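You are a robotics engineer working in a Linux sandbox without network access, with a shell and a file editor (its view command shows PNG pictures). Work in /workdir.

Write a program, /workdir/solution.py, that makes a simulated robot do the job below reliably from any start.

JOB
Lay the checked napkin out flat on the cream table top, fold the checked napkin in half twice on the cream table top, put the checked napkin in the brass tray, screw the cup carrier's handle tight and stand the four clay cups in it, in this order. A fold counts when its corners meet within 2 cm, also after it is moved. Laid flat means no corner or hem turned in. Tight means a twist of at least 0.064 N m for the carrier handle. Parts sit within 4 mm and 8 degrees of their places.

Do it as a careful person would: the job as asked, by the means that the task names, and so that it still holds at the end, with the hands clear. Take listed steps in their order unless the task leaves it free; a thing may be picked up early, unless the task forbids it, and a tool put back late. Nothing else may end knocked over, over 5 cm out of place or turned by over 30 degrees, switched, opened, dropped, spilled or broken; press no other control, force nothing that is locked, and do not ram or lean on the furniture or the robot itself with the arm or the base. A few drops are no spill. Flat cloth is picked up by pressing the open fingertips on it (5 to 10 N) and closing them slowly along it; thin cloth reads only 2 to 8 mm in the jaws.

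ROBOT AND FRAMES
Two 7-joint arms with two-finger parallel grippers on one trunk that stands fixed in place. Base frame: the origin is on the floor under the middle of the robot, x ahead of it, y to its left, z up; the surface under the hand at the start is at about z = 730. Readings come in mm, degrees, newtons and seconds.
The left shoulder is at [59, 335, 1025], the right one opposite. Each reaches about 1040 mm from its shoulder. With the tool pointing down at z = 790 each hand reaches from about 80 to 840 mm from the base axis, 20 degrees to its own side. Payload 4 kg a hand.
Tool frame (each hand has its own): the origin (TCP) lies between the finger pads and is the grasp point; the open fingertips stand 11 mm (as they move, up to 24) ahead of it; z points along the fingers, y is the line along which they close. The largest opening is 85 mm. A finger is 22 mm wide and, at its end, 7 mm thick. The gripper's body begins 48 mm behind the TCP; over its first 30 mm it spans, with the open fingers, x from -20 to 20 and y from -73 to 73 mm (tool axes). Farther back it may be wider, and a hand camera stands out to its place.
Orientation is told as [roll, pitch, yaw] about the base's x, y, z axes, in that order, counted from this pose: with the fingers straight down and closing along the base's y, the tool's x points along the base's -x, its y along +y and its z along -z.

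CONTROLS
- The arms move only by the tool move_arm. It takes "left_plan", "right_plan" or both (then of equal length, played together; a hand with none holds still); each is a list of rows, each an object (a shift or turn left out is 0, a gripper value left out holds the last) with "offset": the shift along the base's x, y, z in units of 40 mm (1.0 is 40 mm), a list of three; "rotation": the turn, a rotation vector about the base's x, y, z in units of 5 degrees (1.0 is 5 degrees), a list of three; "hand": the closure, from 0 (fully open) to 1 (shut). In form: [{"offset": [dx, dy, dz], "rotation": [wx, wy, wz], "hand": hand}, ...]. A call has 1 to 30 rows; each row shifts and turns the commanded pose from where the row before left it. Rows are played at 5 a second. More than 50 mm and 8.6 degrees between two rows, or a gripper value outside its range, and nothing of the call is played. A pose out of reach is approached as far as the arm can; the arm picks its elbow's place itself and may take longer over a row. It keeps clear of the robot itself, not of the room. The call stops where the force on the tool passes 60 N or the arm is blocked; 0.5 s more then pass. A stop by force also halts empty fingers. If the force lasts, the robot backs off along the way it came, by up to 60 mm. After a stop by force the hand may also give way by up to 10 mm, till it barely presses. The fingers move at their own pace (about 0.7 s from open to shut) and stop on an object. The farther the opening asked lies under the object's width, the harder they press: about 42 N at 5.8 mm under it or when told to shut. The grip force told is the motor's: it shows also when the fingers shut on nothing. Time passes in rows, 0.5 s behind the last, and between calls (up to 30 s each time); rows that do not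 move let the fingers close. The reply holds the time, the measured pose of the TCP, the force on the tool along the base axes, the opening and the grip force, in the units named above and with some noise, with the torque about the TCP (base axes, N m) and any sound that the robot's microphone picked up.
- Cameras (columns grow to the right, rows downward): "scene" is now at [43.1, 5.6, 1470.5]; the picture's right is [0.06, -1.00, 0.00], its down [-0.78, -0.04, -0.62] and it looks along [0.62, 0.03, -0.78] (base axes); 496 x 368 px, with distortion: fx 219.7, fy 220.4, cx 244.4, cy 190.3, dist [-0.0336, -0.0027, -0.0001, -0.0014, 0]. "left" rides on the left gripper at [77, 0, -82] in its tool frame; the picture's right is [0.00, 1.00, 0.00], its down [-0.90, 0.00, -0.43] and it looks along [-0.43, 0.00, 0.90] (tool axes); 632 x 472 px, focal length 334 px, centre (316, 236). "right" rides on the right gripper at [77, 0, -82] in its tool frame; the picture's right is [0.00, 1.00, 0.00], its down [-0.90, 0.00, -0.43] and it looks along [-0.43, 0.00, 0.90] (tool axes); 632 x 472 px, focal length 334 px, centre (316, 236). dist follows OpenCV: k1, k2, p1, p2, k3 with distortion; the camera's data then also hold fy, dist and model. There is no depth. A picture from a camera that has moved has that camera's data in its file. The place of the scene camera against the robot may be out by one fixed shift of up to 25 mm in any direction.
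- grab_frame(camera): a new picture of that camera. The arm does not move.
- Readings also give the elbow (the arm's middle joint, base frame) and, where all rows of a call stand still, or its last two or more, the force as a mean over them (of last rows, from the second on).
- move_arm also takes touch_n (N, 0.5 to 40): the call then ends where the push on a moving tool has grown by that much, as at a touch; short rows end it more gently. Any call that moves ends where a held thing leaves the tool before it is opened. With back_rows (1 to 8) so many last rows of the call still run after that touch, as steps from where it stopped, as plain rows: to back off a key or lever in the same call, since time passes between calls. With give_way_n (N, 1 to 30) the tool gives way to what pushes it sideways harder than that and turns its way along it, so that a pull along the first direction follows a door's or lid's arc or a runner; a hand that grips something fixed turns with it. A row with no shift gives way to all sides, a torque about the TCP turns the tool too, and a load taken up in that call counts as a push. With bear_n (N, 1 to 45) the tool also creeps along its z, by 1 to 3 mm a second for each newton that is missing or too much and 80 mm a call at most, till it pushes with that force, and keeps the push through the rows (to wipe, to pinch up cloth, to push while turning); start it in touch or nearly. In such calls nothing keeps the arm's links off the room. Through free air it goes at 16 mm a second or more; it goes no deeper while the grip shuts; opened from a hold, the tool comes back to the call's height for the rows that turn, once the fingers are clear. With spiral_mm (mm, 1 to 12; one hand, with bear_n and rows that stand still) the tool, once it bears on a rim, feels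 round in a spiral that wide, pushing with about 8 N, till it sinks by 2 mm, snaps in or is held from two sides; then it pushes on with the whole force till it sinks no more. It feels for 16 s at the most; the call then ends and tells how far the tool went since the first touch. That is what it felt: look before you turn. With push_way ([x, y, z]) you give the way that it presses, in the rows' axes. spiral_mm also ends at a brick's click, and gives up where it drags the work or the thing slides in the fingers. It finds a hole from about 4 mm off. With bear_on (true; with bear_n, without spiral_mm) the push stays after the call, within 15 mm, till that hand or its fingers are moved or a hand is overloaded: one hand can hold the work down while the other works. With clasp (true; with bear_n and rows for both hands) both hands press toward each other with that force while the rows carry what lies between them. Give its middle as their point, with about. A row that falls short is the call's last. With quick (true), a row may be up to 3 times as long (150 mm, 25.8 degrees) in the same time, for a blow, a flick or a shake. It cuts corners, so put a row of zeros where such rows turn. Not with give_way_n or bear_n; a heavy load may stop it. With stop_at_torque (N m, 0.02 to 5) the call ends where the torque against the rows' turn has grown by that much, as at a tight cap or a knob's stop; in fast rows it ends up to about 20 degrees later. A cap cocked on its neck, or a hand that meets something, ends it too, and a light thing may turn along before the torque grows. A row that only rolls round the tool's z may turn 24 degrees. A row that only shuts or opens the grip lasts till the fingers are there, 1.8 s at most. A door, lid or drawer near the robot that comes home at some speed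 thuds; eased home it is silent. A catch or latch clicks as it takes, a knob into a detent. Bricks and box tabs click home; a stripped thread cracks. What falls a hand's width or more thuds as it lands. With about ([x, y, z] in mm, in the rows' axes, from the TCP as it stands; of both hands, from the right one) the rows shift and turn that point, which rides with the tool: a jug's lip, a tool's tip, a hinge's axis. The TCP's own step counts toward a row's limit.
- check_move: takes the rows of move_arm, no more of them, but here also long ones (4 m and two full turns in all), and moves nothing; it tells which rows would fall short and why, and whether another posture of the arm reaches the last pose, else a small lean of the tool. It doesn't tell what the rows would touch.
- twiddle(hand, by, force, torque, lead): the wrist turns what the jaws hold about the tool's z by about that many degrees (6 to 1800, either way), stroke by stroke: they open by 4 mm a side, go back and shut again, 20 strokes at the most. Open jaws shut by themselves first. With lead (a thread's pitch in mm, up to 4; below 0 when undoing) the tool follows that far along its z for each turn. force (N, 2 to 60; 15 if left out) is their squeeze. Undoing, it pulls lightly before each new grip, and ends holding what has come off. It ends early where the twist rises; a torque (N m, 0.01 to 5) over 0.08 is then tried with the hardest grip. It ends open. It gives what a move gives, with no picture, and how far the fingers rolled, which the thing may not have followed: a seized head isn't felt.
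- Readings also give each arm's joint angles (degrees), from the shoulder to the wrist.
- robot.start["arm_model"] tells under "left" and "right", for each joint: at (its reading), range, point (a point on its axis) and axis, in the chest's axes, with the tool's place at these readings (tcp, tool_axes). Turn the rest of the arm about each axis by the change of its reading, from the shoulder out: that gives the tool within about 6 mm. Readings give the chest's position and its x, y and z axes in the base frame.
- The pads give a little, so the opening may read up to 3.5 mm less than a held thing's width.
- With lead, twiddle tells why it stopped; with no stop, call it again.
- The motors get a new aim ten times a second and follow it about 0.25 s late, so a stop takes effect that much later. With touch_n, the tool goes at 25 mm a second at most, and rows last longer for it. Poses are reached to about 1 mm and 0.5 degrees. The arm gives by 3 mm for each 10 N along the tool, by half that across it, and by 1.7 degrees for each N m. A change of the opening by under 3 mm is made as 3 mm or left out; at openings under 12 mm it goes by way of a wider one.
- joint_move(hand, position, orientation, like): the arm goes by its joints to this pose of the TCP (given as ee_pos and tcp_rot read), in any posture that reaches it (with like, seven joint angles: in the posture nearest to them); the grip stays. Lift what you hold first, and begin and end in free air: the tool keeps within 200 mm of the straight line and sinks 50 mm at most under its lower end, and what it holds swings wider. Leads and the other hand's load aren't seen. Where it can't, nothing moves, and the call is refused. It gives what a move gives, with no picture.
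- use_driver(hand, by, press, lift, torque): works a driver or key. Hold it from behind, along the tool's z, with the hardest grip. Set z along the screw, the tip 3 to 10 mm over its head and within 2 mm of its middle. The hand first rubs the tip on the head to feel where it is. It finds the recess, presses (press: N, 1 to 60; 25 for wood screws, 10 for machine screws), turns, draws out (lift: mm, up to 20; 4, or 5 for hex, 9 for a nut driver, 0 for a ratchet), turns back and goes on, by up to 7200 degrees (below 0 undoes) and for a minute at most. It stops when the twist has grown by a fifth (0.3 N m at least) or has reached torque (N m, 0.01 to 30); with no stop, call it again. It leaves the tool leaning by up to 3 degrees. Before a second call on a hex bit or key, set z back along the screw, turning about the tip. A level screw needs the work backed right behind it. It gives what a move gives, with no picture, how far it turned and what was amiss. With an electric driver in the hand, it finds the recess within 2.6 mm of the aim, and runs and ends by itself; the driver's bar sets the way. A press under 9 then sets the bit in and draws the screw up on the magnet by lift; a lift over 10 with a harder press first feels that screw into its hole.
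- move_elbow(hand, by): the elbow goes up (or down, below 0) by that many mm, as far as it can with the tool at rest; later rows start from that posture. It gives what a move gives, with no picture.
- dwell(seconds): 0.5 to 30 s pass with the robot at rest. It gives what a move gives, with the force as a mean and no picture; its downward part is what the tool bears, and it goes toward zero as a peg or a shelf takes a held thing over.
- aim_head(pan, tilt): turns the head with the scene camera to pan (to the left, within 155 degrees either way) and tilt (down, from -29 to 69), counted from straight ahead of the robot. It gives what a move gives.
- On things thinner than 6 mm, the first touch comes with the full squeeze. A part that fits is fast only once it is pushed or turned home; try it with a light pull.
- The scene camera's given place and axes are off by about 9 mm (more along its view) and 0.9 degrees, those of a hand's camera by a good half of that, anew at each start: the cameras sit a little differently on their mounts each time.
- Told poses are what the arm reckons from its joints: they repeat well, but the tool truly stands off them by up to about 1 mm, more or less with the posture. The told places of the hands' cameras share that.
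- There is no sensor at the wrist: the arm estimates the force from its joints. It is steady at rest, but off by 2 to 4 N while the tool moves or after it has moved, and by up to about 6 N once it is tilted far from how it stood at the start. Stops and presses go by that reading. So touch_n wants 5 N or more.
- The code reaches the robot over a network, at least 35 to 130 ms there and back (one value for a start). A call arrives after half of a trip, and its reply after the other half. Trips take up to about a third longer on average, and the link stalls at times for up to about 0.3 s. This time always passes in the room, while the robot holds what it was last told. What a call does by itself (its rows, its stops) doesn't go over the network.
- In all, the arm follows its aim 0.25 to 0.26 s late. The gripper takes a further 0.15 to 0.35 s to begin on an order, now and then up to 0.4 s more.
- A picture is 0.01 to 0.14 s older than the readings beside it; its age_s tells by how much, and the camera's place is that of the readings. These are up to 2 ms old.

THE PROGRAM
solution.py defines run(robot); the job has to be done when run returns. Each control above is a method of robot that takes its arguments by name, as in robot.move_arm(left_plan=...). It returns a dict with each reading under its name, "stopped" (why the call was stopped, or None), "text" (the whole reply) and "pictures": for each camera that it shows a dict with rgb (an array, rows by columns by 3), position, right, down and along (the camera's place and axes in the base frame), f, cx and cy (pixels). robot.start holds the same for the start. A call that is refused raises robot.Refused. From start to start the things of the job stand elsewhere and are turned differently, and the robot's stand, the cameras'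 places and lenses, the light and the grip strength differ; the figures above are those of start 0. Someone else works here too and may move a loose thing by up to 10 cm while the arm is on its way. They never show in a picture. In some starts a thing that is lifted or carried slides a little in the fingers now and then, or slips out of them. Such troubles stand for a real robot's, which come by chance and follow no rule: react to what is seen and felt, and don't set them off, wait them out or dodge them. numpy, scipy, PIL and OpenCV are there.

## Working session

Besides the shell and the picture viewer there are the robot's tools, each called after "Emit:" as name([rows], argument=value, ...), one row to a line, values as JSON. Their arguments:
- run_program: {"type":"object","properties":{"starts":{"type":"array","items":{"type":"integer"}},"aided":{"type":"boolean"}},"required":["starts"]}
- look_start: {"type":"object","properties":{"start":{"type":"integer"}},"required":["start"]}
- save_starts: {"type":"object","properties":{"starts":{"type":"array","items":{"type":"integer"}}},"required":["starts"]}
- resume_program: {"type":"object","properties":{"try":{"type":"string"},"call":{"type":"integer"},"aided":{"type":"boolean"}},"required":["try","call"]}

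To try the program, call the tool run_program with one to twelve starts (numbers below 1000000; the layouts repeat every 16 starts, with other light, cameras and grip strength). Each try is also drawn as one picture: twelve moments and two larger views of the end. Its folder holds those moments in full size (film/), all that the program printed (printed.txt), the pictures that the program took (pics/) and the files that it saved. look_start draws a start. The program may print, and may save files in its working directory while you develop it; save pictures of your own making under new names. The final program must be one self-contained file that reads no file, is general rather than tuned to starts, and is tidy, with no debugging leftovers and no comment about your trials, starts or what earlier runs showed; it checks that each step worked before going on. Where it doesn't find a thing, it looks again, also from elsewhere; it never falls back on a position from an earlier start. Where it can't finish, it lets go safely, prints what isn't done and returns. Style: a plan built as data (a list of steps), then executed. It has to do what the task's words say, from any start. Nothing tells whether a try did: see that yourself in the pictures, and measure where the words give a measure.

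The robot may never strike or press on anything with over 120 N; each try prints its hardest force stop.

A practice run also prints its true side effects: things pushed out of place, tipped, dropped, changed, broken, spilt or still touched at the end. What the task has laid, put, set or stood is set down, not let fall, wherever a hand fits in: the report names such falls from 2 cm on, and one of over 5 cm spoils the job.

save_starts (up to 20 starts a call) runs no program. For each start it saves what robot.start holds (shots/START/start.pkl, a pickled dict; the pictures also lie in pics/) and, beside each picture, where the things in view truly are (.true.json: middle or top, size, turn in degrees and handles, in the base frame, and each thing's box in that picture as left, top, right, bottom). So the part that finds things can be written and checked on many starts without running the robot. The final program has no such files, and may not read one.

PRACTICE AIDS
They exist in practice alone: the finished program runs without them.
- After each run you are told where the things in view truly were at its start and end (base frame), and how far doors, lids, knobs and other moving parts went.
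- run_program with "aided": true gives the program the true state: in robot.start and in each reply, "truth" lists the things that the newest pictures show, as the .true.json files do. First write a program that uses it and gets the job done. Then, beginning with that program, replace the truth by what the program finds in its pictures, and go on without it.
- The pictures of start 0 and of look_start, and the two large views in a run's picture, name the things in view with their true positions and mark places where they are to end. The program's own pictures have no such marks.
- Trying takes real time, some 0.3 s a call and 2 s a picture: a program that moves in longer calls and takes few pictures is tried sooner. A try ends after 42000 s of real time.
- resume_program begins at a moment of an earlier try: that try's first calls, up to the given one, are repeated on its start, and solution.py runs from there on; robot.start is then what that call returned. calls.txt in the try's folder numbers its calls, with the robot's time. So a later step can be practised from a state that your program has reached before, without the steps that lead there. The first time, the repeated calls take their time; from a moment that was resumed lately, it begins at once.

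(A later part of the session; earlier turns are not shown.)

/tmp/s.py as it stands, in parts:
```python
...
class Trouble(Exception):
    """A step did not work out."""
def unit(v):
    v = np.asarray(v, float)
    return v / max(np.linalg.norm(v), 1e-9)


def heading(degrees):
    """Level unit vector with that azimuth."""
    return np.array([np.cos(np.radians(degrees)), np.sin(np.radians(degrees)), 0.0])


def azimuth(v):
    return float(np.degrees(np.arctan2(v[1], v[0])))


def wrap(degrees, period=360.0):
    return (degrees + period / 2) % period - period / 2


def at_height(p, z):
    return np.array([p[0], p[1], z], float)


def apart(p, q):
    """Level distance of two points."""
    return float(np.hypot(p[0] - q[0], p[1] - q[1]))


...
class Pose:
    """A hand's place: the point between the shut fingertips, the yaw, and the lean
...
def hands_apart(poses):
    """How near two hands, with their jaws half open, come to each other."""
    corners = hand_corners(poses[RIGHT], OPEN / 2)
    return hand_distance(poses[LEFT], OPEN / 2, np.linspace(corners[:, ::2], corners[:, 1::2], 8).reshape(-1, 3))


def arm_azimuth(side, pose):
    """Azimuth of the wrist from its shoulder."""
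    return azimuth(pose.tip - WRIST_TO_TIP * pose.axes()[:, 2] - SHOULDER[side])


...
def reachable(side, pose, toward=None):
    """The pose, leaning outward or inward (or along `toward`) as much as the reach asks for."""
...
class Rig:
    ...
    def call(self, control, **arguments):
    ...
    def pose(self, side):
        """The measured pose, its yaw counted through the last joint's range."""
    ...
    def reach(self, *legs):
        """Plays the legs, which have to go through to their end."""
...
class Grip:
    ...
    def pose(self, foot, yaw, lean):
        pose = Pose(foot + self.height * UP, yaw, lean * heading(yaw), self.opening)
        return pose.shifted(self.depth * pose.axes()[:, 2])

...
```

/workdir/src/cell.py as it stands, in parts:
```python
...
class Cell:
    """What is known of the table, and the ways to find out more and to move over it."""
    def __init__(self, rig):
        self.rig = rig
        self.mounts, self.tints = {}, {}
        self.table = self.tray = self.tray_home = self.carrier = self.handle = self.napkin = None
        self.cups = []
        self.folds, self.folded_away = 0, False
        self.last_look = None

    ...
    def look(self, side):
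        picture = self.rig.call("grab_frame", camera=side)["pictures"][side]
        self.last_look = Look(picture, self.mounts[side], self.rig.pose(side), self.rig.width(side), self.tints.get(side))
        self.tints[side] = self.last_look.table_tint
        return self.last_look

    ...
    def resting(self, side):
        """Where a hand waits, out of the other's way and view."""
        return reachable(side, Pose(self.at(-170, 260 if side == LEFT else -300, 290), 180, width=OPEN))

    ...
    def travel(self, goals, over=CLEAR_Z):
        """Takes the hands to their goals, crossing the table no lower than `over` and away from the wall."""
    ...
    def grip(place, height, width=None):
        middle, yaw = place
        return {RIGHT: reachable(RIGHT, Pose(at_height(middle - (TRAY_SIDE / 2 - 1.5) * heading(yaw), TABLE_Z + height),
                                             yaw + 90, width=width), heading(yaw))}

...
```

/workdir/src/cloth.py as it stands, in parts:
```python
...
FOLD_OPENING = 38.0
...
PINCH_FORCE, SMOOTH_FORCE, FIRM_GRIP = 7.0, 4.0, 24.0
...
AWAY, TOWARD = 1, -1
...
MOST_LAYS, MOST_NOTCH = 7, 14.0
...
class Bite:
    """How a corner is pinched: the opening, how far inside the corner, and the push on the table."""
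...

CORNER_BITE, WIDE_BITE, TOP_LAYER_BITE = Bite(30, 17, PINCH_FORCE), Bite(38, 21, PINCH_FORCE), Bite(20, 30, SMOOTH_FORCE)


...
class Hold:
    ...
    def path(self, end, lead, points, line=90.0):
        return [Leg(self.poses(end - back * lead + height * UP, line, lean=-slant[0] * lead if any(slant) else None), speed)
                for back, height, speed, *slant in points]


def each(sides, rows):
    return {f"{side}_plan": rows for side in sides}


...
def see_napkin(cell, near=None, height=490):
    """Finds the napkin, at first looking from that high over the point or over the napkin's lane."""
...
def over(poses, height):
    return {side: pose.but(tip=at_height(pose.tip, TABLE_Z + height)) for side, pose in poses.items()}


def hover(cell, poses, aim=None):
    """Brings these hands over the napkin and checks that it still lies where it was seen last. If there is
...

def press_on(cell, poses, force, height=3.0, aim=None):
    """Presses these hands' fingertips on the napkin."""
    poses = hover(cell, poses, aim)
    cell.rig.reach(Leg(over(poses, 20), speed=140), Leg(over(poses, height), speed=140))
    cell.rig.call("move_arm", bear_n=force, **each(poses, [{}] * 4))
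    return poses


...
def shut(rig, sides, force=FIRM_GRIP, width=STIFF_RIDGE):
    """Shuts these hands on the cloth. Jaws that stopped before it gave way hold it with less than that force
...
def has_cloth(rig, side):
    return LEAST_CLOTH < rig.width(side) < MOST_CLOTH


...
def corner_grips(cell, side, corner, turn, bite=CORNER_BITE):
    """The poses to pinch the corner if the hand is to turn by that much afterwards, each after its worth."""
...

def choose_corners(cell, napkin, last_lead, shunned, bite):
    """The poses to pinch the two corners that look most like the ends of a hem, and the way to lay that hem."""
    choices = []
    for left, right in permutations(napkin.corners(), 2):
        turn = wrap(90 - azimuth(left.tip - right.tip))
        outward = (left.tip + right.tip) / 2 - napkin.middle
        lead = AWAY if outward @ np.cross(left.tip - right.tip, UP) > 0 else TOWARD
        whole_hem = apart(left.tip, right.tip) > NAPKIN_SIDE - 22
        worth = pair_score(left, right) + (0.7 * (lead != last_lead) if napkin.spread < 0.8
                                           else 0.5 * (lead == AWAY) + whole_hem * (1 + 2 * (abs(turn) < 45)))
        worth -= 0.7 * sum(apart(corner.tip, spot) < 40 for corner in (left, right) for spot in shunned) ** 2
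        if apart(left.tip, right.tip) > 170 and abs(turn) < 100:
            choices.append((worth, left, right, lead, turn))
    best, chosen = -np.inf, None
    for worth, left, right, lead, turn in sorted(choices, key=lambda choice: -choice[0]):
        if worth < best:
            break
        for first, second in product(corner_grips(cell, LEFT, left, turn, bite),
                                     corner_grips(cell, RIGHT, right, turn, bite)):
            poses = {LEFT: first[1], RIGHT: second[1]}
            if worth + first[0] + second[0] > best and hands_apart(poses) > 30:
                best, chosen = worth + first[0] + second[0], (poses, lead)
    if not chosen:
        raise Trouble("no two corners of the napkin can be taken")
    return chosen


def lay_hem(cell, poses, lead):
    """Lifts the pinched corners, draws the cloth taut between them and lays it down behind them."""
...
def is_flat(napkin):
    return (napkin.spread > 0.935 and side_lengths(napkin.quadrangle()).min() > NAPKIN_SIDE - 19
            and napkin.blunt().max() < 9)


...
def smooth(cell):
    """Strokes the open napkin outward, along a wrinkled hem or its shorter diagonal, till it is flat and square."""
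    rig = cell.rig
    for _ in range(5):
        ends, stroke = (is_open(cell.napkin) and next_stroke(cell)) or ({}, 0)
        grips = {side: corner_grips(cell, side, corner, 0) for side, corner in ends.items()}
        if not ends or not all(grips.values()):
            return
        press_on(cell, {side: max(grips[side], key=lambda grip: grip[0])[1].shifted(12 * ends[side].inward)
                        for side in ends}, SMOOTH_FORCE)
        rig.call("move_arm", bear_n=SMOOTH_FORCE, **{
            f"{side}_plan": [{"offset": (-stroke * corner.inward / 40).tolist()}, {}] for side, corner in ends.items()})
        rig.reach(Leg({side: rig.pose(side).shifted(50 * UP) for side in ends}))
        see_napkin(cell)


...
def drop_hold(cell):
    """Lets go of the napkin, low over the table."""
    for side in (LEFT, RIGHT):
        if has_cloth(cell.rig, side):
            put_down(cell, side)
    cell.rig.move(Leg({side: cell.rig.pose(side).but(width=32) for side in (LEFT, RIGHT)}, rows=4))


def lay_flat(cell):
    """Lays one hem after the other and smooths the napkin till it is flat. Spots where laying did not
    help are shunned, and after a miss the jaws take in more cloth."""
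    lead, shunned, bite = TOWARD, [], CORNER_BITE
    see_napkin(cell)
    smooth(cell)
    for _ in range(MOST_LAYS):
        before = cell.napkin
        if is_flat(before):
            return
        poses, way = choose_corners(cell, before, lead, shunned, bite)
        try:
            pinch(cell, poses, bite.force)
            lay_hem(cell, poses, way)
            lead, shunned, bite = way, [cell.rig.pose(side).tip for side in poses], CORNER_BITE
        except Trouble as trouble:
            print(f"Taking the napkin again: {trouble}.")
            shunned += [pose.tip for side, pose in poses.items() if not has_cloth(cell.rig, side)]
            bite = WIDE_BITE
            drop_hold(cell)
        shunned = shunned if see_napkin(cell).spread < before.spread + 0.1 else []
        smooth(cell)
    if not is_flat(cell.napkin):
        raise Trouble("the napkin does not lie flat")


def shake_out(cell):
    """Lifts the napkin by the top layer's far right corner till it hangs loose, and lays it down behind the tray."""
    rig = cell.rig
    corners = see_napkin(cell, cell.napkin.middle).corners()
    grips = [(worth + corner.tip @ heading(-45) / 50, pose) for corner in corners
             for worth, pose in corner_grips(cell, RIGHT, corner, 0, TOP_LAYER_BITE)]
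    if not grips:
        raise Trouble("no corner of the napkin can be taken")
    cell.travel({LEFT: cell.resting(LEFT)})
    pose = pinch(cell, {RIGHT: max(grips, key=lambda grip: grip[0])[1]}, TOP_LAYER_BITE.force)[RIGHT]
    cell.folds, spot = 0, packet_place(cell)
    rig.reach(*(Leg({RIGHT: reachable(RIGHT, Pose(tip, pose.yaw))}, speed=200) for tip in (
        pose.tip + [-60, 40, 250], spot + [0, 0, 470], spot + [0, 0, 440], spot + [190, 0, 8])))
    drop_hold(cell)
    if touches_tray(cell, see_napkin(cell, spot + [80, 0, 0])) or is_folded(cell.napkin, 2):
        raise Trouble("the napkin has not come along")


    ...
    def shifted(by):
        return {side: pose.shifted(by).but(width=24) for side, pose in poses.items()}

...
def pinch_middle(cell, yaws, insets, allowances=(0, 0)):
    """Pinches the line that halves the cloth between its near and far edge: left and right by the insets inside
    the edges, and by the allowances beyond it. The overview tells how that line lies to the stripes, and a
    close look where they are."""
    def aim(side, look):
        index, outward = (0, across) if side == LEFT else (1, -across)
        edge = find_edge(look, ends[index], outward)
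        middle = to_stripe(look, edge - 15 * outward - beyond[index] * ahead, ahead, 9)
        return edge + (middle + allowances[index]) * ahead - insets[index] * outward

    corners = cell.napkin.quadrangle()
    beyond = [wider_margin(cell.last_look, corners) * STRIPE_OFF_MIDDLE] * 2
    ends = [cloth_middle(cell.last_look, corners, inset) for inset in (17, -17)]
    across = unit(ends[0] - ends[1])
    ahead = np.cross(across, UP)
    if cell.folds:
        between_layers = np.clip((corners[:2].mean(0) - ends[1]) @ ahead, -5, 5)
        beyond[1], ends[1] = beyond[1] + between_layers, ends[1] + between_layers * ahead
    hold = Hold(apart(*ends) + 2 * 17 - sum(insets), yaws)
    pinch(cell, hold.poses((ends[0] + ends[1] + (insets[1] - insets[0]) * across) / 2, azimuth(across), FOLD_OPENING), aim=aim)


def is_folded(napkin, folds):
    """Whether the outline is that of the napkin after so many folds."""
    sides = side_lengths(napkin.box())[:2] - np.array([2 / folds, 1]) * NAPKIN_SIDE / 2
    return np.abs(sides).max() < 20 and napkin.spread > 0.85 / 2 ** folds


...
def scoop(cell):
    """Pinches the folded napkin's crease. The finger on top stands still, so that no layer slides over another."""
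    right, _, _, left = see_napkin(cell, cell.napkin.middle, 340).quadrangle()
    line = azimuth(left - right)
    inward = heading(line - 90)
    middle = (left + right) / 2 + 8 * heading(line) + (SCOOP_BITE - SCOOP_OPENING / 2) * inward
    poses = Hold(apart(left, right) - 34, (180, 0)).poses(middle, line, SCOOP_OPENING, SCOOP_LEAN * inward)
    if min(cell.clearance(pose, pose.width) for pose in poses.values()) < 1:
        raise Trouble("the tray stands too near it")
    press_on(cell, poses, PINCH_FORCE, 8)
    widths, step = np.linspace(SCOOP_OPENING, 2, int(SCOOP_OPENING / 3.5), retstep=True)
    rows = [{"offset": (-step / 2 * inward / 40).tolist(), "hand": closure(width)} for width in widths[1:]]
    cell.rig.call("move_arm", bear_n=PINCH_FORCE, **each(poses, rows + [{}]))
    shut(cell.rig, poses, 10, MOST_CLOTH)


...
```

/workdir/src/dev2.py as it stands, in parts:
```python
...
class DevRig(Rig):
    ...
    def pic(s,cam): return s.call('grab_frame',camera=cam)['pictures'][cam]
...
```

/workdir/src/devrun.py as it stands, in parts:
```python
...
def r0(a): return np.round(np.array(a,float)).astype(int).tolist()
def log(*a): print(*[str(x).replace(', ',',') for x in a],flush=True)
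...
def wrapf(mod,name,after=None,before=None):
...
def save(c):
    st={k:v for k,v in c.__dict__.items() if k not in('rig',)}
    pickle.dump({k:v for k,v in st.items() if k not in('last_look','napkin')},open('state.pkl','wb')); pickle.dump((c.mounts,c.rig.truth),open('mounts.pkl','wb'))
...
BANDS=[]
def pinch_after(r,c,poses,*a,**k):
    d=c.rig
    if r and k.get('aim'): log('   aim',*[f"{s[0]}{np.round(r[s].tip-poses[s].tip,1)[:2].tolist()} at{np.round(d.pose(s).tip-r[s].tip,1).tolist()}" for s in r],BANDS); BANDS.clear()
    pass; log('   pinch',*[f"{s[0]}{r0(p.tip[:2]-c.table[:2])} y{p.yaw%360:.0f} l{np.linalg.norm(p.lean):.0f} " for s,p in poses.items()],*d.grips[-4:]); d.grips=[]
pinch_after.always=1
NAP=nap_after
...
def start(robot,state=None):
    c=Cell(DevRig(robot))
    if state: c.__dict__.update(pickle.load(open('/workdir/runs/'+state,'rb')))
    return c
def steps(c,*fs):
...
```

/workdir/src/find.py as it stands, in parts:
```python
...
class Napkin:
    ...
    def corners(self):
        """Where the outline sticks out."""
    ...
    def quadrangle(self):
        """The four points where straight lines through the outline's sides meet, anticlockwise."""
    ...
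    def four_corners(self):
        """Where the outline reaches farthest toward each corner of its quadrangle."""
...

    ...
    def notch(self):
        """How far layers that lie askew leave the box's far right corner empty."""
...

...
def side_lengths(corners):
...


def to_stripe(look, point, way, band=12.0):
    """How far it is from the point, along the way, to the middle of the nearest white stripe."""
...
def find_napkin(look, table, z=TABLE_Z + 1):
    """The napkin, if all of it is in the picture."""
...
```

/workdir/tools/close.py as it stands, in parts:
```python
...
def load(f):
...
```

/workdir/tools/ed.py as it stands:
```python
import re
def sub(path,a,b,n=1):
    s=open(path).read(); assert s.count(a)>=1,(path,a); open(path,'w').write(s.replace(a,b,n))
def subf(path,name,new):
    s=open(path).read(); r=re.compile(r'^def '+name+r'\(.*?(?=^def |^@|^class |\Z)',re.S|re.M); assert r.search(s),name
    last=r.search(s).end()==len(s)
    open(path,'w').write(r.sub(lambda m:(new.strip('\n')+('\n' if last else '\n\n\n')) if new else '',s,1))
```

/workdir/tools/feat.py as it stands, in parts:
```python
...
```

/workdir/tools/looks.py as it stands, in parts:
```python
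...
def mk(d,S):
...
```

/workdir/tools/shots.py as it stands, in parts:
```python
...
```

```bash
cd /workdir; cat > /tmp/f2.py <<'E'
import sys; sys.path.insert(0,'/workdir/tools')
from looks import *
R=pickle.load(open('/workdir/viz/feat.pkl','rb')); X=[]
for fn,kind,k,table,mounts,tints in R:
    if kind!=2: continue
    d=pickle.load(open(fn,'rb')); look=mk(d,dict(mounts=mounts,tints=tints)); n=find_napkin(look,table,k[:,2].min()+1)
    q=n.quadrangle(); c=k.mean(0); i=int(np.argmin([apart(p,c) for p in q]))
    g=max(np.linalg.norm(a-b) for a,b in combinations(k,2)); gxy=max(apart(a,b) for a,b in combinations(k,2))
    o,a,b,cl=q[i],q[(i+3)%4],q[(i+1)%4],q[(i+2)%4]
    u,v=unit(b-cl),unit(a-cl)
    near=n.outline[np.linalg.norm(n.outline-at_height(c,730),axis=1)<45]-cl
    sup=[(near@unit(np.cos(t)*u+np.sin(t)*v)).max() for t in np.radians([0,22.5,45,67.5,90])]
    rad=np.linalg.norm(near,axis=1).max()
    bx=side_lengths(n.box())[:2]
    s=np.array(sup); notch=s[0]+s[4]-s[2]*2**.5
    X.append((g,gxy,*bx,notch,*sup,rad,n.spread,i,look.position[2]-730,int(fn.split('/')[3][:3])))
    print(fn.split('/')[3][:3],fn.split('/')[3][-3:],fn[-13:-10],i,f'h{look.position[2]-730:.0f} g{g:.0f} xy{gxy:.0f} box{bx[0]:.0f},{bx[1]:.0f} n{notch:.1f} sup{s[0]:.0f},{s[4]:.0f} rad{rad:.0f} sp{n.spread*400:.0f}')
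np.save('/tmp/X.npy',X)
E
python3 /tmp/f2.py
```

```text
057 130 177 0 h334 g23 xy22 box169,178 n7.2 sup174,164 rad235 sp102
057 130 194 0 h339 g25 xy24 box171,178 n17.1 sup179,168 rad234 sp101
058 rt1 023 0 h339 g21 xy21 box166,172 n7.5 sup172,162 rad231 sp97
065 rt1 012 0 h340 g21 xy21 box172,178 n2.8 sup172,162 rad235 sp101
067 rt1 012 0 h339 g17 xy17 box172,174 n4.0 sup172,169 rad239 sp102
068 rt1 012 0 h339 g28 xy28 box172,181 n4.9 sup172,162 rad234 sp101
069 202 091 0 h337 g22 xy22 box177,177 n10.2 sup172,172 rad236 sp106
069 202 108 0 h342 g19 xy19 box171,178 n11.6 sup174,166 rad233 sp104
069 217 079 0 h339 g23 xy22 box172,177 n-2.2 sup168,161 rad234 sp103
069 217 096 0 h343 g21 xy21 box170,175 n-1.2 sup170,160 rad234 sp101
070 300 073 0 h332 g19 xy19 box174,168 n7.7 sup171,172 rad237 sp100
070 300 090 0 h336 g38 xy38 box173,183 n-0.7 sup166,155 rad228 sp101
070 307 080 0 h341 g18 xy18 box175,172 n5.2 sup165,168 rad232 sp102
070 312 100 0 h348 g28 xy26 box173,179 n12.3 sup175,169 rad235 sp103
070 312 117 0 h352 g36 xy34 box175,184 n10.7 sup173,162 rad230 sp103
070 325 081 0 h340 g25 xy24 box174,171 n10.1 sup170,167 rad231 sp99
078 rt1 036 0 h340 g27 xy27 box175,172 n9.7 sup171,171 rad235 sp101
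081 rt1 036 0 h339 g26 xy26 box172,176 n10.3 sup176,163 rad233 sp101
081 rt1 052 0 h345 g20 xy20 box170,170 n9.5 sup174,165 rad233 sp95
082 rt1 039 0 h340 g18 xy18 box175,172 n11.4 sup170,173 rad234 sp101
082 rt1 055 0 h343 g32 xy32 box174,179 n18.9 sup176,172 rad233 sp102
083 rt1 039 0 h339 g25 xy25 box174,172 n5.3 sup172,166 rad235 sp102
083 rt1 052 3 h340 g29 xy29 box180,162 n16.1 sup184,156 rad230 sp90
083 rt1 065 3 h339 g30 xy30 box175,163 n18.5 sup183,162 rad231 sp88
084 rt1 041 1 h341 g17 xy16 box171,174 n1.7 sup165,170 rad236 sp102
084 rt1 061 1 h339 g18 xy16 box169,175 n4.4 sup168,174 rad238 sp103
085 402 073 1 h342 g41 xy41 box170,179 n-14.6 sup151,156 rad228 sp99
085 402 123 1 h345 g44 xy44 box170,178 n-7.7 sup156,164 rad232 sp100
085 406 096 1 h340 g17 xy16 box171,169 n3.8 sup169,168 rad236 sp99
085 406 118 1 h344 g14 xy11 box168,169 n-1.9 sup164,165 rad234 sp99
085 408 097 1 h347 g21 xy21 box175,172 n13.4 sup173,169 rad233 sp101
085 408 119 1 h351 g31 xy30 box180,174 n15.4 sup173,168 rad231 sp103
086 rt1 060 1 h339 g17 xy15 box172,173 n-3.7 sup163,165 rad234 sp101
087 500 081 1 h335 g16 xy11 box171,169 n6.8 sup172,172 rad239 sp101
087 500 104 1 h340 g28 xy28 box175,182 n14.4 sup170,176 rad235 sp104
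087 501 070 1 h335 g12 xy10 box170,171 n3.3 sup166,167 rad233 sp98
087 501 092 1 h341 g19 xy18 box165,176 n-2.8 sup155,166 rad229 sp98
087 502 098 1 h336 g13 xy7 box171,169 n4.8 sup170,167 rad235 sp100
087 502 121 1 h484 g13 xy5 box170,167 n6.1 sup167,165 rad230 sp98
087 502 140 1 h485 g13 xy5 box167,168 n7.8 sup168,167 rad231 sp97
087 502 159 1 h485 g13 xy5 box167,168 n6.2 sup165,167 rad230 sp96
087 503 106 1 h338 g17 xy17 box175,170 n14.3 sup179,172 rad238 sp102
087 503 128 1 h341 g22 xy22 box171,169 n9.9 sup172,169 rad234 sp99
087 504 087 1 h344 g20 xy18 box172,170 n13.1 sup173,169 rad233 sp99
087 504 109 1 h346 g27 xy26 box174,173 n20.8 sup178,171 rad232 sp102
087 505 092 1 h339 g18 xy15 box172,169 n-0.5 sup165,163 rad232 sp99
087 506 083 1 h338 g15 xy15 box172,169 n12.1 sup173,168 rad232 sp101
087 507 089 1 h340 g20 xy20 box173,168 n1.8 sup166,160 rad229 sp98
087 507 111 1 h346 g19 xy19 box172,174 n3.1 sup162,162 rad227 sp98
087 507 129 1 h491 g27 xy27 box176,178 n8.1 sup163,165 rad227 sp99
087 508 104 1 h347 g17 xy17 box172,170 n8.4 sup170,169 rad234 sp101
087 508 126 1 h350 g22 xy22 box172,177 n7.9 sup164,169 rad230 sp102
087 508 145 1 h497 g12 xy11 box170,171 n7.3 sup165,168 rad230 sp98
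087 509 107 1 h342 g14 xy13 box171,167 n4.8 sup169,164 rad232 sp97
087 509 129 1 h348 g25 xy25 box170,181 n12.5 sup170,176 rad236 sp101
088 601 090 1 h349 g26 xy26 box173,174 n16.3 sup173,179 rad238 sp101
088 602 085 1 h341 g27 xy27 box173,172 n4.8 sup168,164 rad231 sp101
088 603 094 1 h485 g20 xy19 box170,166 n-5.9 sup157,151 rad222 sp95
088 604 088 1 h498 g19 xy18 box173,168 n5.7 sup166,162 rad228 sp97
088 605 108 1 h340 g17 xy13 box170,166 n2.6 sup167,164 rad232 sp97
088 606 098 1 h333 g16 xy11 box171,167 n6.5 sup170,165 rad232 sp99
088 607 075 1 h337 g15 xy10 box169,170 n0.7 sup168,167 rad236 sp100
088 608 088 1 h337 g21 xy17 box174,169 n1.8 sup168,162 rad232 sp101
088 609 091 1 h346 g11 xy9 box171,169 n6.0 sup171,169 rad236 sp100
088 610 075 1 h331 g17 xy16 box171,172 n2.2 sup165,163 rad230 sp97
088 611 091 1 h333 g13 xy9 box171,168 n8.2 sup172,170 rad236 sp99
089 607 002 1 h335 g15 xy10 box170,169 n0.3 sup167,166 rad235 sp100
089 607 026 1 h338 g10 xy8 box165,170 n3.9 sup164,169 rad232 sp98
```

```bash
cd /workdir; cat > /tmp/f3.py <<'E'
import sys; sys.path.insert(0,'/workdir/tools')
from looks import *
R=pickle.load(open('/workdir/viz/feat.pkl','rb')); X=[];N=[]
for fn,kind,k,table,mounts,tints in R:
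    run=int(fn.split('/')[3][:3])
    if run<84 or 'start402' in fn: continue
    d=pickle.load(open(fn,'rb')); look=mk(d,dict(mounts=mounts,tints=tints)); n=find_napkin(look,table,k[:,2].min()+1)
    q=n.quadrangle(); nr,fr,fl,nl=q; u=unit(fl-nl+fr-nr); v=unit(nr-nl+fr-fl)
    if kind==1:
        f=sorted(range(4),key=lambda i:-k[i,0]); 
        w=[]
        for sh in (.1,.9):
            a,b=nl+sh*(fl-nl),nr+sh*(fr-nr); way=unit(b-a)
            pts=n.outline[np.abs((n.outline-a)@u)<12]@way
            w+=[np.ptp(pts), to_stripe(look,a+25*way,way)+25, to_stripe(look,b-45*way,way)-45]
        print('strip',fn.split('/')[3][-3:],'|m| near %.0f far %.0f'%(abs((k[f[2]]-k[f[3]])@v),abs((k[f[0]]-k[f[1]])@v)),'du %.0f %.0f'%(abs((k[f[2]]-k[f[3]])@u),abs((k[f[0]]-k[f[1]])@u)),np.round(w,1),np.round(side_lengths(n.box())[:2]))
        continue
    if look.position[2]>1100: continue
    g=max(np.linalg.norm(a-b) for a,b in combinations(k,2)); gxy=max(apart(a,b) for a,b in combinations(k,2))
    bx=side_lengths(n.box())[:2]; m=n.middle
    pitch=[4*STRIPE_PERIOD-wrap(to_stripe(look,m-2*STRIPE_PERIOD*w,w,40)-to_stripe(look,m+2*STRIPE_PERIOD*w,w,40),STRIPE_PERIOD) for w in(u,v)]
    X.append((g,gxy,*bx,n.notch(),*pitch,n.spread*400)); N.append(fn.split('/')[3][-3:]+':'+fn[-13:-10])
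X=np.array(X); np.set_printoptions(suppress=True,linewidth=200)
for cols in([2,3],[2,3,4],[2,3,4,5,6],[2,3,4,7]):
  for t in (0,1):
    A=np.c_[X[:,cols]-X[:,cols].mean(0),np.ones(len(X))]; c=np.linalg.lstsq(A,X[:,t],rcond=None)[0]; print(cols,t,c.round(2),(A@c-X[:,t]).std().round(2))
s=.5*(X[:,2]-170)+(X[:,3]-169)+.6*X[:,4]
for i in np.argsort(s): print(N[i],X[i].round(1),s[i].round(1))
E
python3 /tmp/f3.py
```

```text
strip rt1 |m| near 14 far 15 du 2 2 [168.6  15.9 -32.9 168.6  10.8 -37.3] [335. 170.]
strip 406 |m| near 4 far 8 du 1 1 [166.9  24.2 -51.4 164.7  24.1 -51.6] [336. 167.]
strip 408 |m| near 1 far 3 du 5 3 [158.2  27.7 -43.  163.9  31.9 -44.9] [336. 168.]
strip rt1 |m| near 3 far 2 du 2 1 [166.2  23.2 -51.8 162.4  18.9 -52.7] [335. 167.]
strip 500 |m| near 2 far 3 du 2 3 [167.5  23.3 -51.9 163.9  24.1 -52.4] [336. 167.]
strip 501 |m| near 2 far 3 du 4 0 [165.3  21.5 -52.8 163.8  18.2 -52.6] [336. 166.]
strip 502 |m| near 0 far 3 du 0 1 [166.1  24.  -52.2 163.5  24.  -51.1] [337. 166.]
strip 503 |m| near 3 far 2 du 1 0 [167.1  22.2 -53.2 164.3  20.6 -53. ] [336. 168.]
strip 504 |m| near 5 far 1 du 1 4 [164.4  30.6 -44.4 162.7  26.  -43.4] [337. 168.]
strip 505 |m| near 3 far 3 du 0 2 [160.6  21.8 -52.6 161.4  23.3 -52.3] [336. 163.]
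strip 506 |m| near 2 far 2 du 4 1 [166.6  21.7 -52.4 165.6  22.4 -53.9] [335. 169.]
strip 507 |m| near 3 far 1 du 7 1 [164.4  21.4 -51.8 161.   17.2 -50.7] [337. 164.]
strip 508 |m| near 7 far 2 du 0 3 [161.5  27.3 -42.7 165.   32.6 -42.5] [338. 168.]
strip 509 |m| near 3 far 3 du 2 0 [166.6  23.4 -51.7 161.6  21.2 -51.9] [337. 167.]
strip 600 |m| near 6 far 1 du 0 7 [165.8  30.9 -43.1 164.7  26.3 -43.8] [338. 168.]
strip 601 |m| near 17 far 2 du 11 10 [171.7  27.9 -51.4 162.6  21.3 -50.5] [341. 172.]
strip 602 |m| near 4 far 10 du 2 3 [164.4  20.9 -52.  164.   22.5 -52.9] [337. 167.]
strip 603 |m| near 2 far 3 du 1 1 [166.4  13.5 -52.  165.7  23.5 -52.5] [337. 167.]
strip 604 |m| near 2 far 6 du 2 1 [164.8  22.3 -52.1 161.4  16.5 -51.6] [336. 165.]
strip 605 |m| near 8 far 3 du 12 2 [166.4  24.4 -51.8 160.5  19.8 -53.1] [336. 166.]
strip 606 |m| near 1 far 1 du 1 3 [165.1  22.5 -52.1 164.7  22.4 -50.7] [337. 166.]
strip 607 |m| near 3 far 5 du 2 2 [166.   22.8 -51.7 163.3  24.  -52.7] [336. 166.]
strip 608 |m| near 2 far 1 du 3 7 [161.9  30.2 -43.5 162.   25.3 -42.1] [338. 165.]
strip 609 |m| near 5 far 3 du 1 2 [167.9  24.9 -51.5 166.4  22.8 -52.4] [337. 168.]
strip 610 |m| near 2 far 1 du 3 1 [165.8  18.4 -52.2 160.7  18.7 -51.3] [337. 166.]
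strip 611 |m| near 3 far 2 du 1 1 [165.1  23.7 -51.7 162.8  21.4 -52.1] [337. 166.]
[2, 3] 0 [ 1.09  0.71 18.43] 2.91
[2, 3] 1 [ 1.28  0.93 16.66] 3.51
[2, 3, 4] 0 [ 0.58  0.46  0.4  18.43] 2.72
[2, 3, 4] 1 [ 0.52  0.56  0.61 16.66] 3.15
[2, 3, 4, 5, 6] 0 [ 0.75  0.52  0.38 -0.97 -0.3  18.43] 2.55
[2, 3, 4, 5, 6] 1 [ 0.7   0.64  0.6  -1.06 -0.45 16.66] 2.92
[2, 3, 4, 7] 0 [ 0.71  0.54  0.36 -0.25 18.43] 2.71
[2, 3, 4, 7] 1 [ 0.76  0.72  0.53 -0.46 16.66] 3.11
605:108 [ 16.9  12.8 169.9 166.4   3.8 118.2 114.8  97.4] -0.5
406:118 [ 13.7  11.2 168.  169.    2.2 119.1 118.8  98.8] 0.3
607:026 [ 10.5   8.1 165.4 170.1   4.1 117.5 119.7  97.7] 1.3
607:075 [ 14.9  10.  169.4 169.8   1.4 118.6 118.2 100.1] 1.4
509:107 [ 13.6  13.5 171.3 167.1   4.6 119.2 114.8  97.3] 1.5
607:002 [ 14.9  10.  170.  169.    2.8 118.6 118.2 100.1] 1.6
500:081 [ 15.5  10.8 170.9 168.9   2.6 119.7 117.8 100.7] 1.9
611:091 [ 13.2   8.6 170.9 168.    4.4 119.6 116.3  99.2] 2.1
406:096 [ 17.1  15.6 170.6 168.6   3.6 119.2 117.2  99.1] 2.1
609:091 [ 10.9   9.1 170.8 169.3   3.3 119.6 117.7 100.4] 2.7
606:098 [ 15.7  10.6 171.2 167.    7.5 119.2 116.8  99.3] 3.1
502:098 [ 12.7   7.  170.8 169.5   3.9 118.8 117.5 100. ] 3.2
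505:092 [ 18.2  14.6 171.5 169.3   4.3 119.7 114.6  99.3] 3.6
501:070 [ 11.8  10.2 170.  171.1   3.9 119.2 114.3  98.4] 4.4
503:128 [ 21.6  21.6 170.8 168.9   7.7 119.9 119.2  99.5] 5.0
507:089 [ 19.8  19.7 172.7 168.3   8.  119.5 111.1  97.5] 5.5
608:088 [ 20.8  17.  173.9 168.9   7.5 120.  115.2 100.5] 6.3
rt1:060 [ 17.   15.  171.8 172.9   3.5 120.  116.9 101.2] 6.9
508:104 [ 16.6  16.6 172.4 169.8   9.  119.7 118.8 101.1] 7.3
501:092 [ 19.   18.  165.  176.4   4.4 116.5 117.4  98.3] 7.5
504:087 [ 20.1  18.4 172.3 169.7   9.6 118.5 115.9  99.4] 7.6
610:075 [ 17.2  16.2 171.  171.9   7.2 119.4 112.4  97.4] 7.7
506:083 [ 14.9  14.8 172.3 169.1  10.8 119.1 117.8 100.8] 7.8
rt1:041 [ 17.3  15.8 170.9 174.4   3.5 119.  116.7 102.4] 8.0
503:106 [ 17.5  17.5 174.7 169.7   8.6 120.3 118.  102.2] 8.2
rt1:061 [ 17.5  16.5 169.4 175.4   4.3 118.9 117.1 103.2] 8.7
602:085 [ 26.9  26.9 173.3 171.5   9.9 118.1 115.8 100.7] 10.1
601:090 [ 26.4  26.2 172.6 173.5   8.9 118.8 116.1 101. ] 11.2
408:097 [ 20.7  20.6 174.6 172.   13.4 117.2 120.5 100.9] 13.4
507:111 [ 19.4  19.2 172.1 173.8  13.2 120.5 112.9  98. ] 13.8
504:109 [ 27.1  26.4 174.3 172.7  17.3 120.  117.4 101.6] 16.2
508:126 [ 22.1  21.9 171.9 176.9  15.3 119.5 120.3 102. ] 18.0
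509:129 [ 24.6  24.6 169.7 180.7  11.2 118.5 117.9 101. ] 18.3
408:119 [ 30.7  30.5 179.6 174.3  20.4 117.2 122.3 102.9] 22.3
500:104 [ 27.9  27.7 175.5 181.8  19.  121.3 120.8 103.8] 27.0
```

```bash
cd /workdir; python3 - <<'E'
import sys; sys.path.insert(0,'tools')
from ed import *
C='src/cloth.py'
subf(C,'press_on','''
def press_on(rig, poses, force, height=3.0):
    """Presses the fingertips of these hovering hands on the napkin."""
    rig.reach(Leg(over(poses, 20), speed=140), Leg(over(poses, height), speed=140))
    rig.call("move_arm", bear_n=force, **each(poses, [{}] * 4))
''')
subf(C,'pinch','''
def pinch(rig, poses, force=PINCH_FORCE):
    press_on(rig, poses, force)
    shut(rig, poses)
''')
sub(C,'''        grips = {side: corner_grips(cell, side, corner, 0) for side, corner in ends.items()}
        if not ends or not all(grips.values()):
            return
        press_on(cell, {side: max(grips[side], key=lambda grip: grip[0])[1].shifted(12 * ends[side].inward)
                        for side in ends}, SMOOTH_FORCE)
''','''        poses = {side: best_grip(cell, side, corner, STROKE_BITE) for side, corner in ends.items()}
        if not ends or not all(poses.values()):
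            return
        press_on(rig, hover(cell, poses), SMOOTH_FORCE)
''')
sub(C,'''CORNER_BITE, WIDE_BITE, TOP_LAYER_BITE = Bite(30, 17, PINCH_FORCE), Bite(38, 21, PINCH_FORCE), Bite(20, 30, SMOOTH_FORCE)
''','''CORNER_BITE, WIDE_BITE = Bite(30, 17, PINCH_FORCE), Bite(38, 21, PINCH_FORCE)
STROKE_BITE, TOP_LAYER_BITE = Bite(30, 29, SMOOTH_FORCE), Bite(20, 27, SMOOTH_FORCE)
''')
sub(C,'''def choose_corners(''','''def best_grip(cell, side, corner, bite, turn=0):
    return max(corner_grips(cell, side, corner, turn, bite), key=lambda grip: grip[0], default=(0, None))[1]


def choose_corners(''')
subf(C,'lay_flat','''
def open_packet(cell):
    """Opens the twice folded napkin like a book: the left hand turns the top corner over, the right hand
    takes the corner below it, and they lay out the hem between them."""
    rig, corner = cell.rig, cell.napkin.four_corners()[1]
    top, below = (best_grip(cell, side, corner, TOP_LAYER_BITE, -45) for side in (LEFT, RIGHT))
    if not top or not below:
        raise Trouble("the napkin's open corner cannot be taken")
    cell.travel({RIGHT: cell.resting(RIGHT)})
    pinch(rig, hover(cell, {LEFT: top}), TOP_LAYER_BITE.force)
    rig.reach(*(Leg({LEFT: reachable(LEFT, Pose(top.tip + way * corner.inward + height * UP, top.yaw))}, speed=150)
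                for way, height in ((40, 65), (110, 85), (170, 60))))
    cell.travel(over({RIGHT: below}, 60))
    pinch(rig, {RIGHT: below}, TOP_LAYER_BITE.force)
    lay_hem(cell, {side: rig.pose(side) for side in (LEFT, RIGHT)}, AWAY)


def lay_flat(cell):
    """Lays one hem after the other and smooths the napkin till it is flat. Spots where laying did not help are
    shunned. After a miss the jaws take in more cloth; of a folded napkin they take the top layer alone."""
    lead, shunned, bite = TOWARD, [], CORNER_BITE
    see_napkin(cell)
    if cell.folds:
        cell.folds, cell.refolds = 0, cell.refolds + 1
    smooth(cell)
    for _ in range(MOST_LAYS):
        before, poses = cell.napkin, {}
        if is_flat(before):
            return
        if is_folded(before, 1):
            bite = TOP_LAYER_BITE
            shunned = shunned or list(before.quadrangle()[2:])
        try:
            if is_folded(before, 2):
                open_packet(cell)
                lead = AWAY
            else:
                poses, way = choose_corners(cell, before, lead, shunned, bite)
                pinch(cell.rig, hover(cell, poses), bite.force)
                lay_hem(cell, poses, way)
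                lead = way
            shunned, bite = [cell.rig.pose(side).tip for side in (LEFT, RIGHT)], CORNER_BITE
        except Trouble as trouble:
            print(f"Taking the napkin again: {trouble}.")
            shunned += [pose.tip for side, pose in poses.items() if not has_cloth(cell.rig, side)]
            bite = WIDE_BITE
            drop_hold(cell)
        shunned = shunned if see_napkin(cell).spread < before.spread + 0.1 else []
        smooth(cell)
    if not is_flat(cell.napkin):
        raise Trouble("the napkin does not lie flat")
''')
sub(C,'''    pose = pinch(cell, {RIGHT: max(grips, key=lambda grip: grip[0])[1]}, TOP_LAYER_BITE.force)[RIGHT]
''','''    pose = max(grips, key=lambda grip: grip[0])[1]
    pinch(rig, hover(cell, {RIGHT: pose}), TOP_LAYER_BITE.force)
''')
sub(C,'''    pinch(cell, hold.poses((ends[0] + ends[1] + (insets[1] - insets[0]) * across) / 2, azimuth(across), FOLD_OPENING), aim=aim)
''','''    poses = hold.poses((ends[0] + ends[1] + (insets[1] - insets[0]) * across) / 2, azimuth(across), FOLD_OPENING)
    pinch(cell.rig, hover(cell, poses, aim))
''')
sub(C,'press_on(cell, poses, PINCH_FORCE, 8)','press_on(cell.rig, hover(cell, poses), PINCH_FORCE, 8)')
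sub('src/cell.py','self.folds, self.folded_away = 0, False','self.folds, self.refolds, self.folded_away = 0, 0, False')
D='src/devrun.py'
s=open(D).read()
a=s.index('def pinch_after'); b=s.index('pinch_after.always')
s=s[:a]+'''def hover_after(r,c,poses,aim=None):
    if aim: log('   aim',*[f"{s[0]}{np.round(r[s].tip-poses[s].tip,1)[:2].tolist()}" for s in r],BANDS); BANDS.clear()
wrapf(cloth,'hover',hover_after)
TAB=[np.zeros(3)]
def pinch_after(r,d,poses,*a,**k):
    log('   pinch',*[f"{s[0]}{r0(p.tip[:2]-CELL[0].table[:2])} y{p.yaw%360:.0f} l{np.linalg.norm(p.lean):.0f} " for s,p in poses.items()],*d.grips[-4:]); d.grips=[]
CELL=[None]
'''+s[b:]
s=s.replace("    c=Cell(DevRig(robot))\n","    c=CELL[0]=Cell(DevRig(robot))\n")
open(D,'w').write(s)
E
cat > src/exp9.py <<'E'
from devjob import *
def main(robot):
    c=start(robot,'088_start607/states/075.pkl'); c.folds=2
    def tell(*a,**k): c.rig.pic('scene'); log('     c',r0(c.rig.corners()-c.table),[r0(c.rig.pose(s).tip-c.table) for s in(LEFT,RIGHT)])
    wrapf(cloth,'pinch',tell,tell); wrapf(cloth,'spread_corners',None,tell)
    cloth.MOST_LAYS=1
    steps(c,lambda c:cloth.lay_flat(c))
E
cd src; python3 -c "import exp9"; cat > /tmp/g.py <<'E'
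import sys; sys.path.insert(0,'/workdir/tools')
from looks import *
for run,n in(('607',75),('601',90),('602',85),('608',88),('610',75),('609',91)):
    run='/workdir/runs/088_start'+run
    S=pickle.load(open(f'{run}/states/{n:03d}.pkl','rb')); d=pickle.load(open(glob.glob(f'{run}/shots/{n:03d}_*')[0],'rb'))
    c=Cell(R(d['reading'])); c.__dict__.update(S); nap=find_napkin(mk(d,S),c.table,732); corner=nap.four_corners()[1]
    top,below=(best_grip(c,s,corner,TOP_LAYER_BITE,-45) for s in(LEFT,RIGHT))
    print(c.table,[p and (np.round(p.tip),round(p.yaw),np.round(p.lean)) for p in(top,below)])
    if top and below:
        l=reachable(LEFT,Pose(top.tip+170*corner.inward+60*UP,top.yaw)); print('   apart',[round(hands_apart({LEFT:l,RIGHT:below.shifted(h*UP)})) for h in(0,60,185)],np.round(l.lean))
E
python3 /tmp/g.py
```

```text
[669.  59. 730.] [(array([ 716., -125.,  730.]), 135, array([ 12., -12.,   0.])), (array([ 716., -125.,  730.]), 315, array([ 0., -0.,  0.]))]
   apart [22, 0, 26] [0. 0. 0.]
[620.   9. 730.] [(array([ 696., -165.,  730.]), 132, array([ 12., -13.,   0.])), (array([ 696., -165.,  730.]), 312, array([ 0., -0.,  0.]))]
   apart [22, 0, 26] [0. 0. 0.]
[722. 109. 730.] [(array([767., -66., 730.]), 136, array([ 13., -12.,   0.])), (array([767., -66., 730.]), 316, array([ 15., -15.,   0.]))]
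   apart [0, 0, 0] [0. 0. 0.]
[720.  10. 730.] [(array([ 774., -161.,  730.]), 137, array([ 21., -19.,   0.])), (array([ 774., -161.,  730.]), 317, array([ 6., -5.,  0.]))]
   apart [8, 0, 9] [0. 0. 0.]
[669. 109. 730.] [(array([709., -74., 730.]), 136, array([ 7., -7.,  0.])), (array([709., -74., 730.]), 316, array([ 0., -0.,  0.]))]
   apart [22, 0, 26] [0. 0. 0.]
[669.   9. 730.] [(array([ 716., -165.,  730.]), 136, array([ 15., -15.,   0.])), (array([ 716., -165.,  730.]), 316, array([ 0., -0.,  0.]))]
   apart [22, 0, 26] [0. 0. 0.]
```

```bash
cd /workdir; python3 - <<'E'
import sys; sys.path.insert(0,'tools')
from ed import *
C='src/cloth.py'
sub(C,'''    top, below = (best_grip(cell, side, corner, TOP_LAYER_BITE, -45) for side in (LEFT, RIGHT))
    if not top or not below:
        raise Trouble("the napkin's open corner cannot be taken")
''','''    spot = corner.tip + TOP_LAYER_BITE.inset * corner.inward
    top, below = (reachable(side, Pose(spot, yaw, width=TOP_LAYER_BITE.opening), heading(yaw))
                  for side, yaw in ((LEFT, 298), (RIGHT, 165)))
''')
sub(C,'''Pose(top.tip + way * corner.inward + height * UP, top.yaw))}, speed=150)
                for way, height in ((40, 65), (110, 85), (170, 60))))''','''Pose(spot + way * heading(125) + height * UP, top.yaw))}, speed=150)
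                for way, height in ((40, 65), (110, 85), (175, 55))))''')
sub(C,'''def best_grip(cell, side, corner, bite, turn=0):
    return max(corner_grips(cell, side, corner, turn, bite)''','''def best_grip(cell, side, corner, bite):
    return max(corner_grips(cell, side, corner, 0, bite)''')
E
cat > /tmp/g.py <<'E'
import sys; sys.path.insert(0,'/workdir/tools')
from looks import *
for T in product((570,620,670,720),(10,110)):
    spot=np.array([max(T[0]-77,565)+153-19,T[1]-195+19,730.])
    top,below=(reachable(s,Pose(spot,y,width=20),heading(y)) for s,y in((LEFT,298),(RIGHT,165)))
    l=reachable(LEFT,Pose(spot+175*heading(125)+55*UP,top.yaw)); print(T,np.round(top.lean),np.round(below.lean),round((298-arm_azimuth(LEFT,top))%360),'apart',[round(hands_apart({LEFT:l,RIGHT:reachable(RIGHT,below.shifted(h*UP))})) for h in(0,60,185)])
E
python3 /tmp/g.py
```

```text
(570, 10) [  9. -17.   0.] [0. 0. 0.] 332 apart [54, 61, 68]
(570, 110) [ 4. -8.  0.] [0. 0. 0.] 328 apart [54, 61, 66]
(620, 10) [  9. -17.   0.] [0. 0. 0.] 332 apart [54, 61, 68]
(620, 110) [ 4. -8.  0.] [0. 0. 0.] 328 apart [54, 61, 66]
(670, 10) [ 11. -21.   0.] [0. 0. 0.] 330 apart [54, 61, 65]
(670, 110) [  6. -12.   0.] [ 1. -0.  0.] 326 apart [50, 58, 60]
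(720, 10) [ 16. -30.   0.] [ 6. -2.  0.] 326 apart [42, 49, 51]
(720, 110) [ 11. -21.   0.] [12. -3.  0.] 321 apart [14, 14, 28]
```

Emit:
resume_program(try="088_start607", call=75, aided=true)

```text
start 607: the program ran to its end; ended at 226 s after 26 calls; force stops 0; side effects: none; picture: runs/090_start607/film.png
truly, at the start (base frame, mm): checked napkin middle [682.0, 38.0, 747.0], its own corners [[744.0, 132.0, 733.0], [653.0, 67.0, 730.0], [629.0, -72.0, 731.0], [755.0, 23.0, 730.0]], 18% lying open; cream table top top [670.0, 60.0, 730.0], turned -90.0 degrees; tea tray top [623.0, -257.0, 734.0], turned -98.0 degrees; cup carrier middle [445.0, 386.0, 753.0], turned -5.0 degrees; clay tea cup middle [617.0, 466.0, 762.0], turned 12.0 degrees; clay tea cup middle [615.0, 366.0, 762.0], turned -51.0 degrees; clay tea cup middle [715.0, 497.0, 762.0], turned -43.0 degrees; clay tea cup middle [598.0, 252.0, 762.0], turned 58.0 degrees; carrier handle middle [704.0, 325.0, 793.0], turned -96.0 degrees; brass tray middle [623.0, -257.0, 741.0], turned -98.0 degrees; carrier leaflet middle [871.0, 286.0, 863.0], turned -90.0 degrees
truly, at the end (base frame, mm): checked napkin middle [625.0, -70.0, 736.0], its own corners [[703.0, 50.0, 739.0], [709.0, -211.0, 734.0], [706.0, -225.0, 734.0], [498.0, -97.0, 732.0]], 45% lying open; cream table top top [670.0, 60.0, 730.0], turned -90.0 degrees; tea tray top [860.0, -286.0, 734.0], turned -90.0 degrees; cup carrier middle [445.0, 386.0, 753.0], turned -5.0 degrees; clay tea cup middle [617.0, 466.0, 762.0], turned 12.0 degrees; clay tea cup middle [615.0, 366.0, 762.0], turned -51.0 degrees; clay tea cup middle [715.0, 497.0, 762.0], turned -43.0 degrees; clay tea cup middle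 [598.0, 252.0, 762.0], turned 58.0 degrees; carrier handle middle [704.0, 325.0, 793.0], turned -96.0 degrees; carrier leaflet middle [871.0, 286.0, 863.0], turned -90.0 degrees
truly, parts that move: microwave door turns from 0 (shut) to 100 (open) degrees: 0 at the start, 0 to 0 on the way, 0 at the end
```

```bash
cd /workdir; cat runs/090*/log.txt | cut -c1-260; ls runs/090*/shots | tr '\n' ' '; python3 tools/shots.py 3 496 090
```

```text
[2] nap 0.24 s[164,166,165,165] b[2,1,2,4] notch 3.1 box[168,168] | GAP 15 [[5,2,12],[2,-3,5],[-1,-1,4],[-5,3,1]]
     c [[68,-201,12],[65,-196,5],[62,-198,4],[58,-202,1]] [[47,-183,59],[-170,-300,290]]
   pinch l[47,-183] y298 l18  91.6:1.6,27,4/85.2,0,-2
     c [[64,-197,16],[64,-197,4],[61,-199,3],[57,-202,1]] [[48,-183,6],[-170,-300,290]]
     c [[-38,-56,56],[65,-198,7],[61,-201,4],[57,-203,1]] [[-55,-40,52],[47,-183,59]]
   pinch r[47,-183] y165 l0  5.2:1.6,27,-0/3.1,5,4 7.2:1.6,27,-0/1.9,27,-1
     c [[-38,-56,56],[62,-197,2],[67,-194,1],[60,-206,1]] [[-55,-40,52],[48,-182,4]]
     c [[40,-8,9],[35,-261,2],[45,-265,6],[-175,-160,2]] [[35,12,6],[36,-242,5]]
   laid 1 255 rt1078
[26] nap 0.44 s[268,325,147,251] b[70,23,16,14] | 0.45
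TROUBLE in <lambda> the napkin does not lie flat
002_right.pkl 005_left.pkl 006_scene.pkl 010_scene.pkl 013_scene.pkl 018_scene.pkl 022_scene.pkl 026_right.pkl 
```

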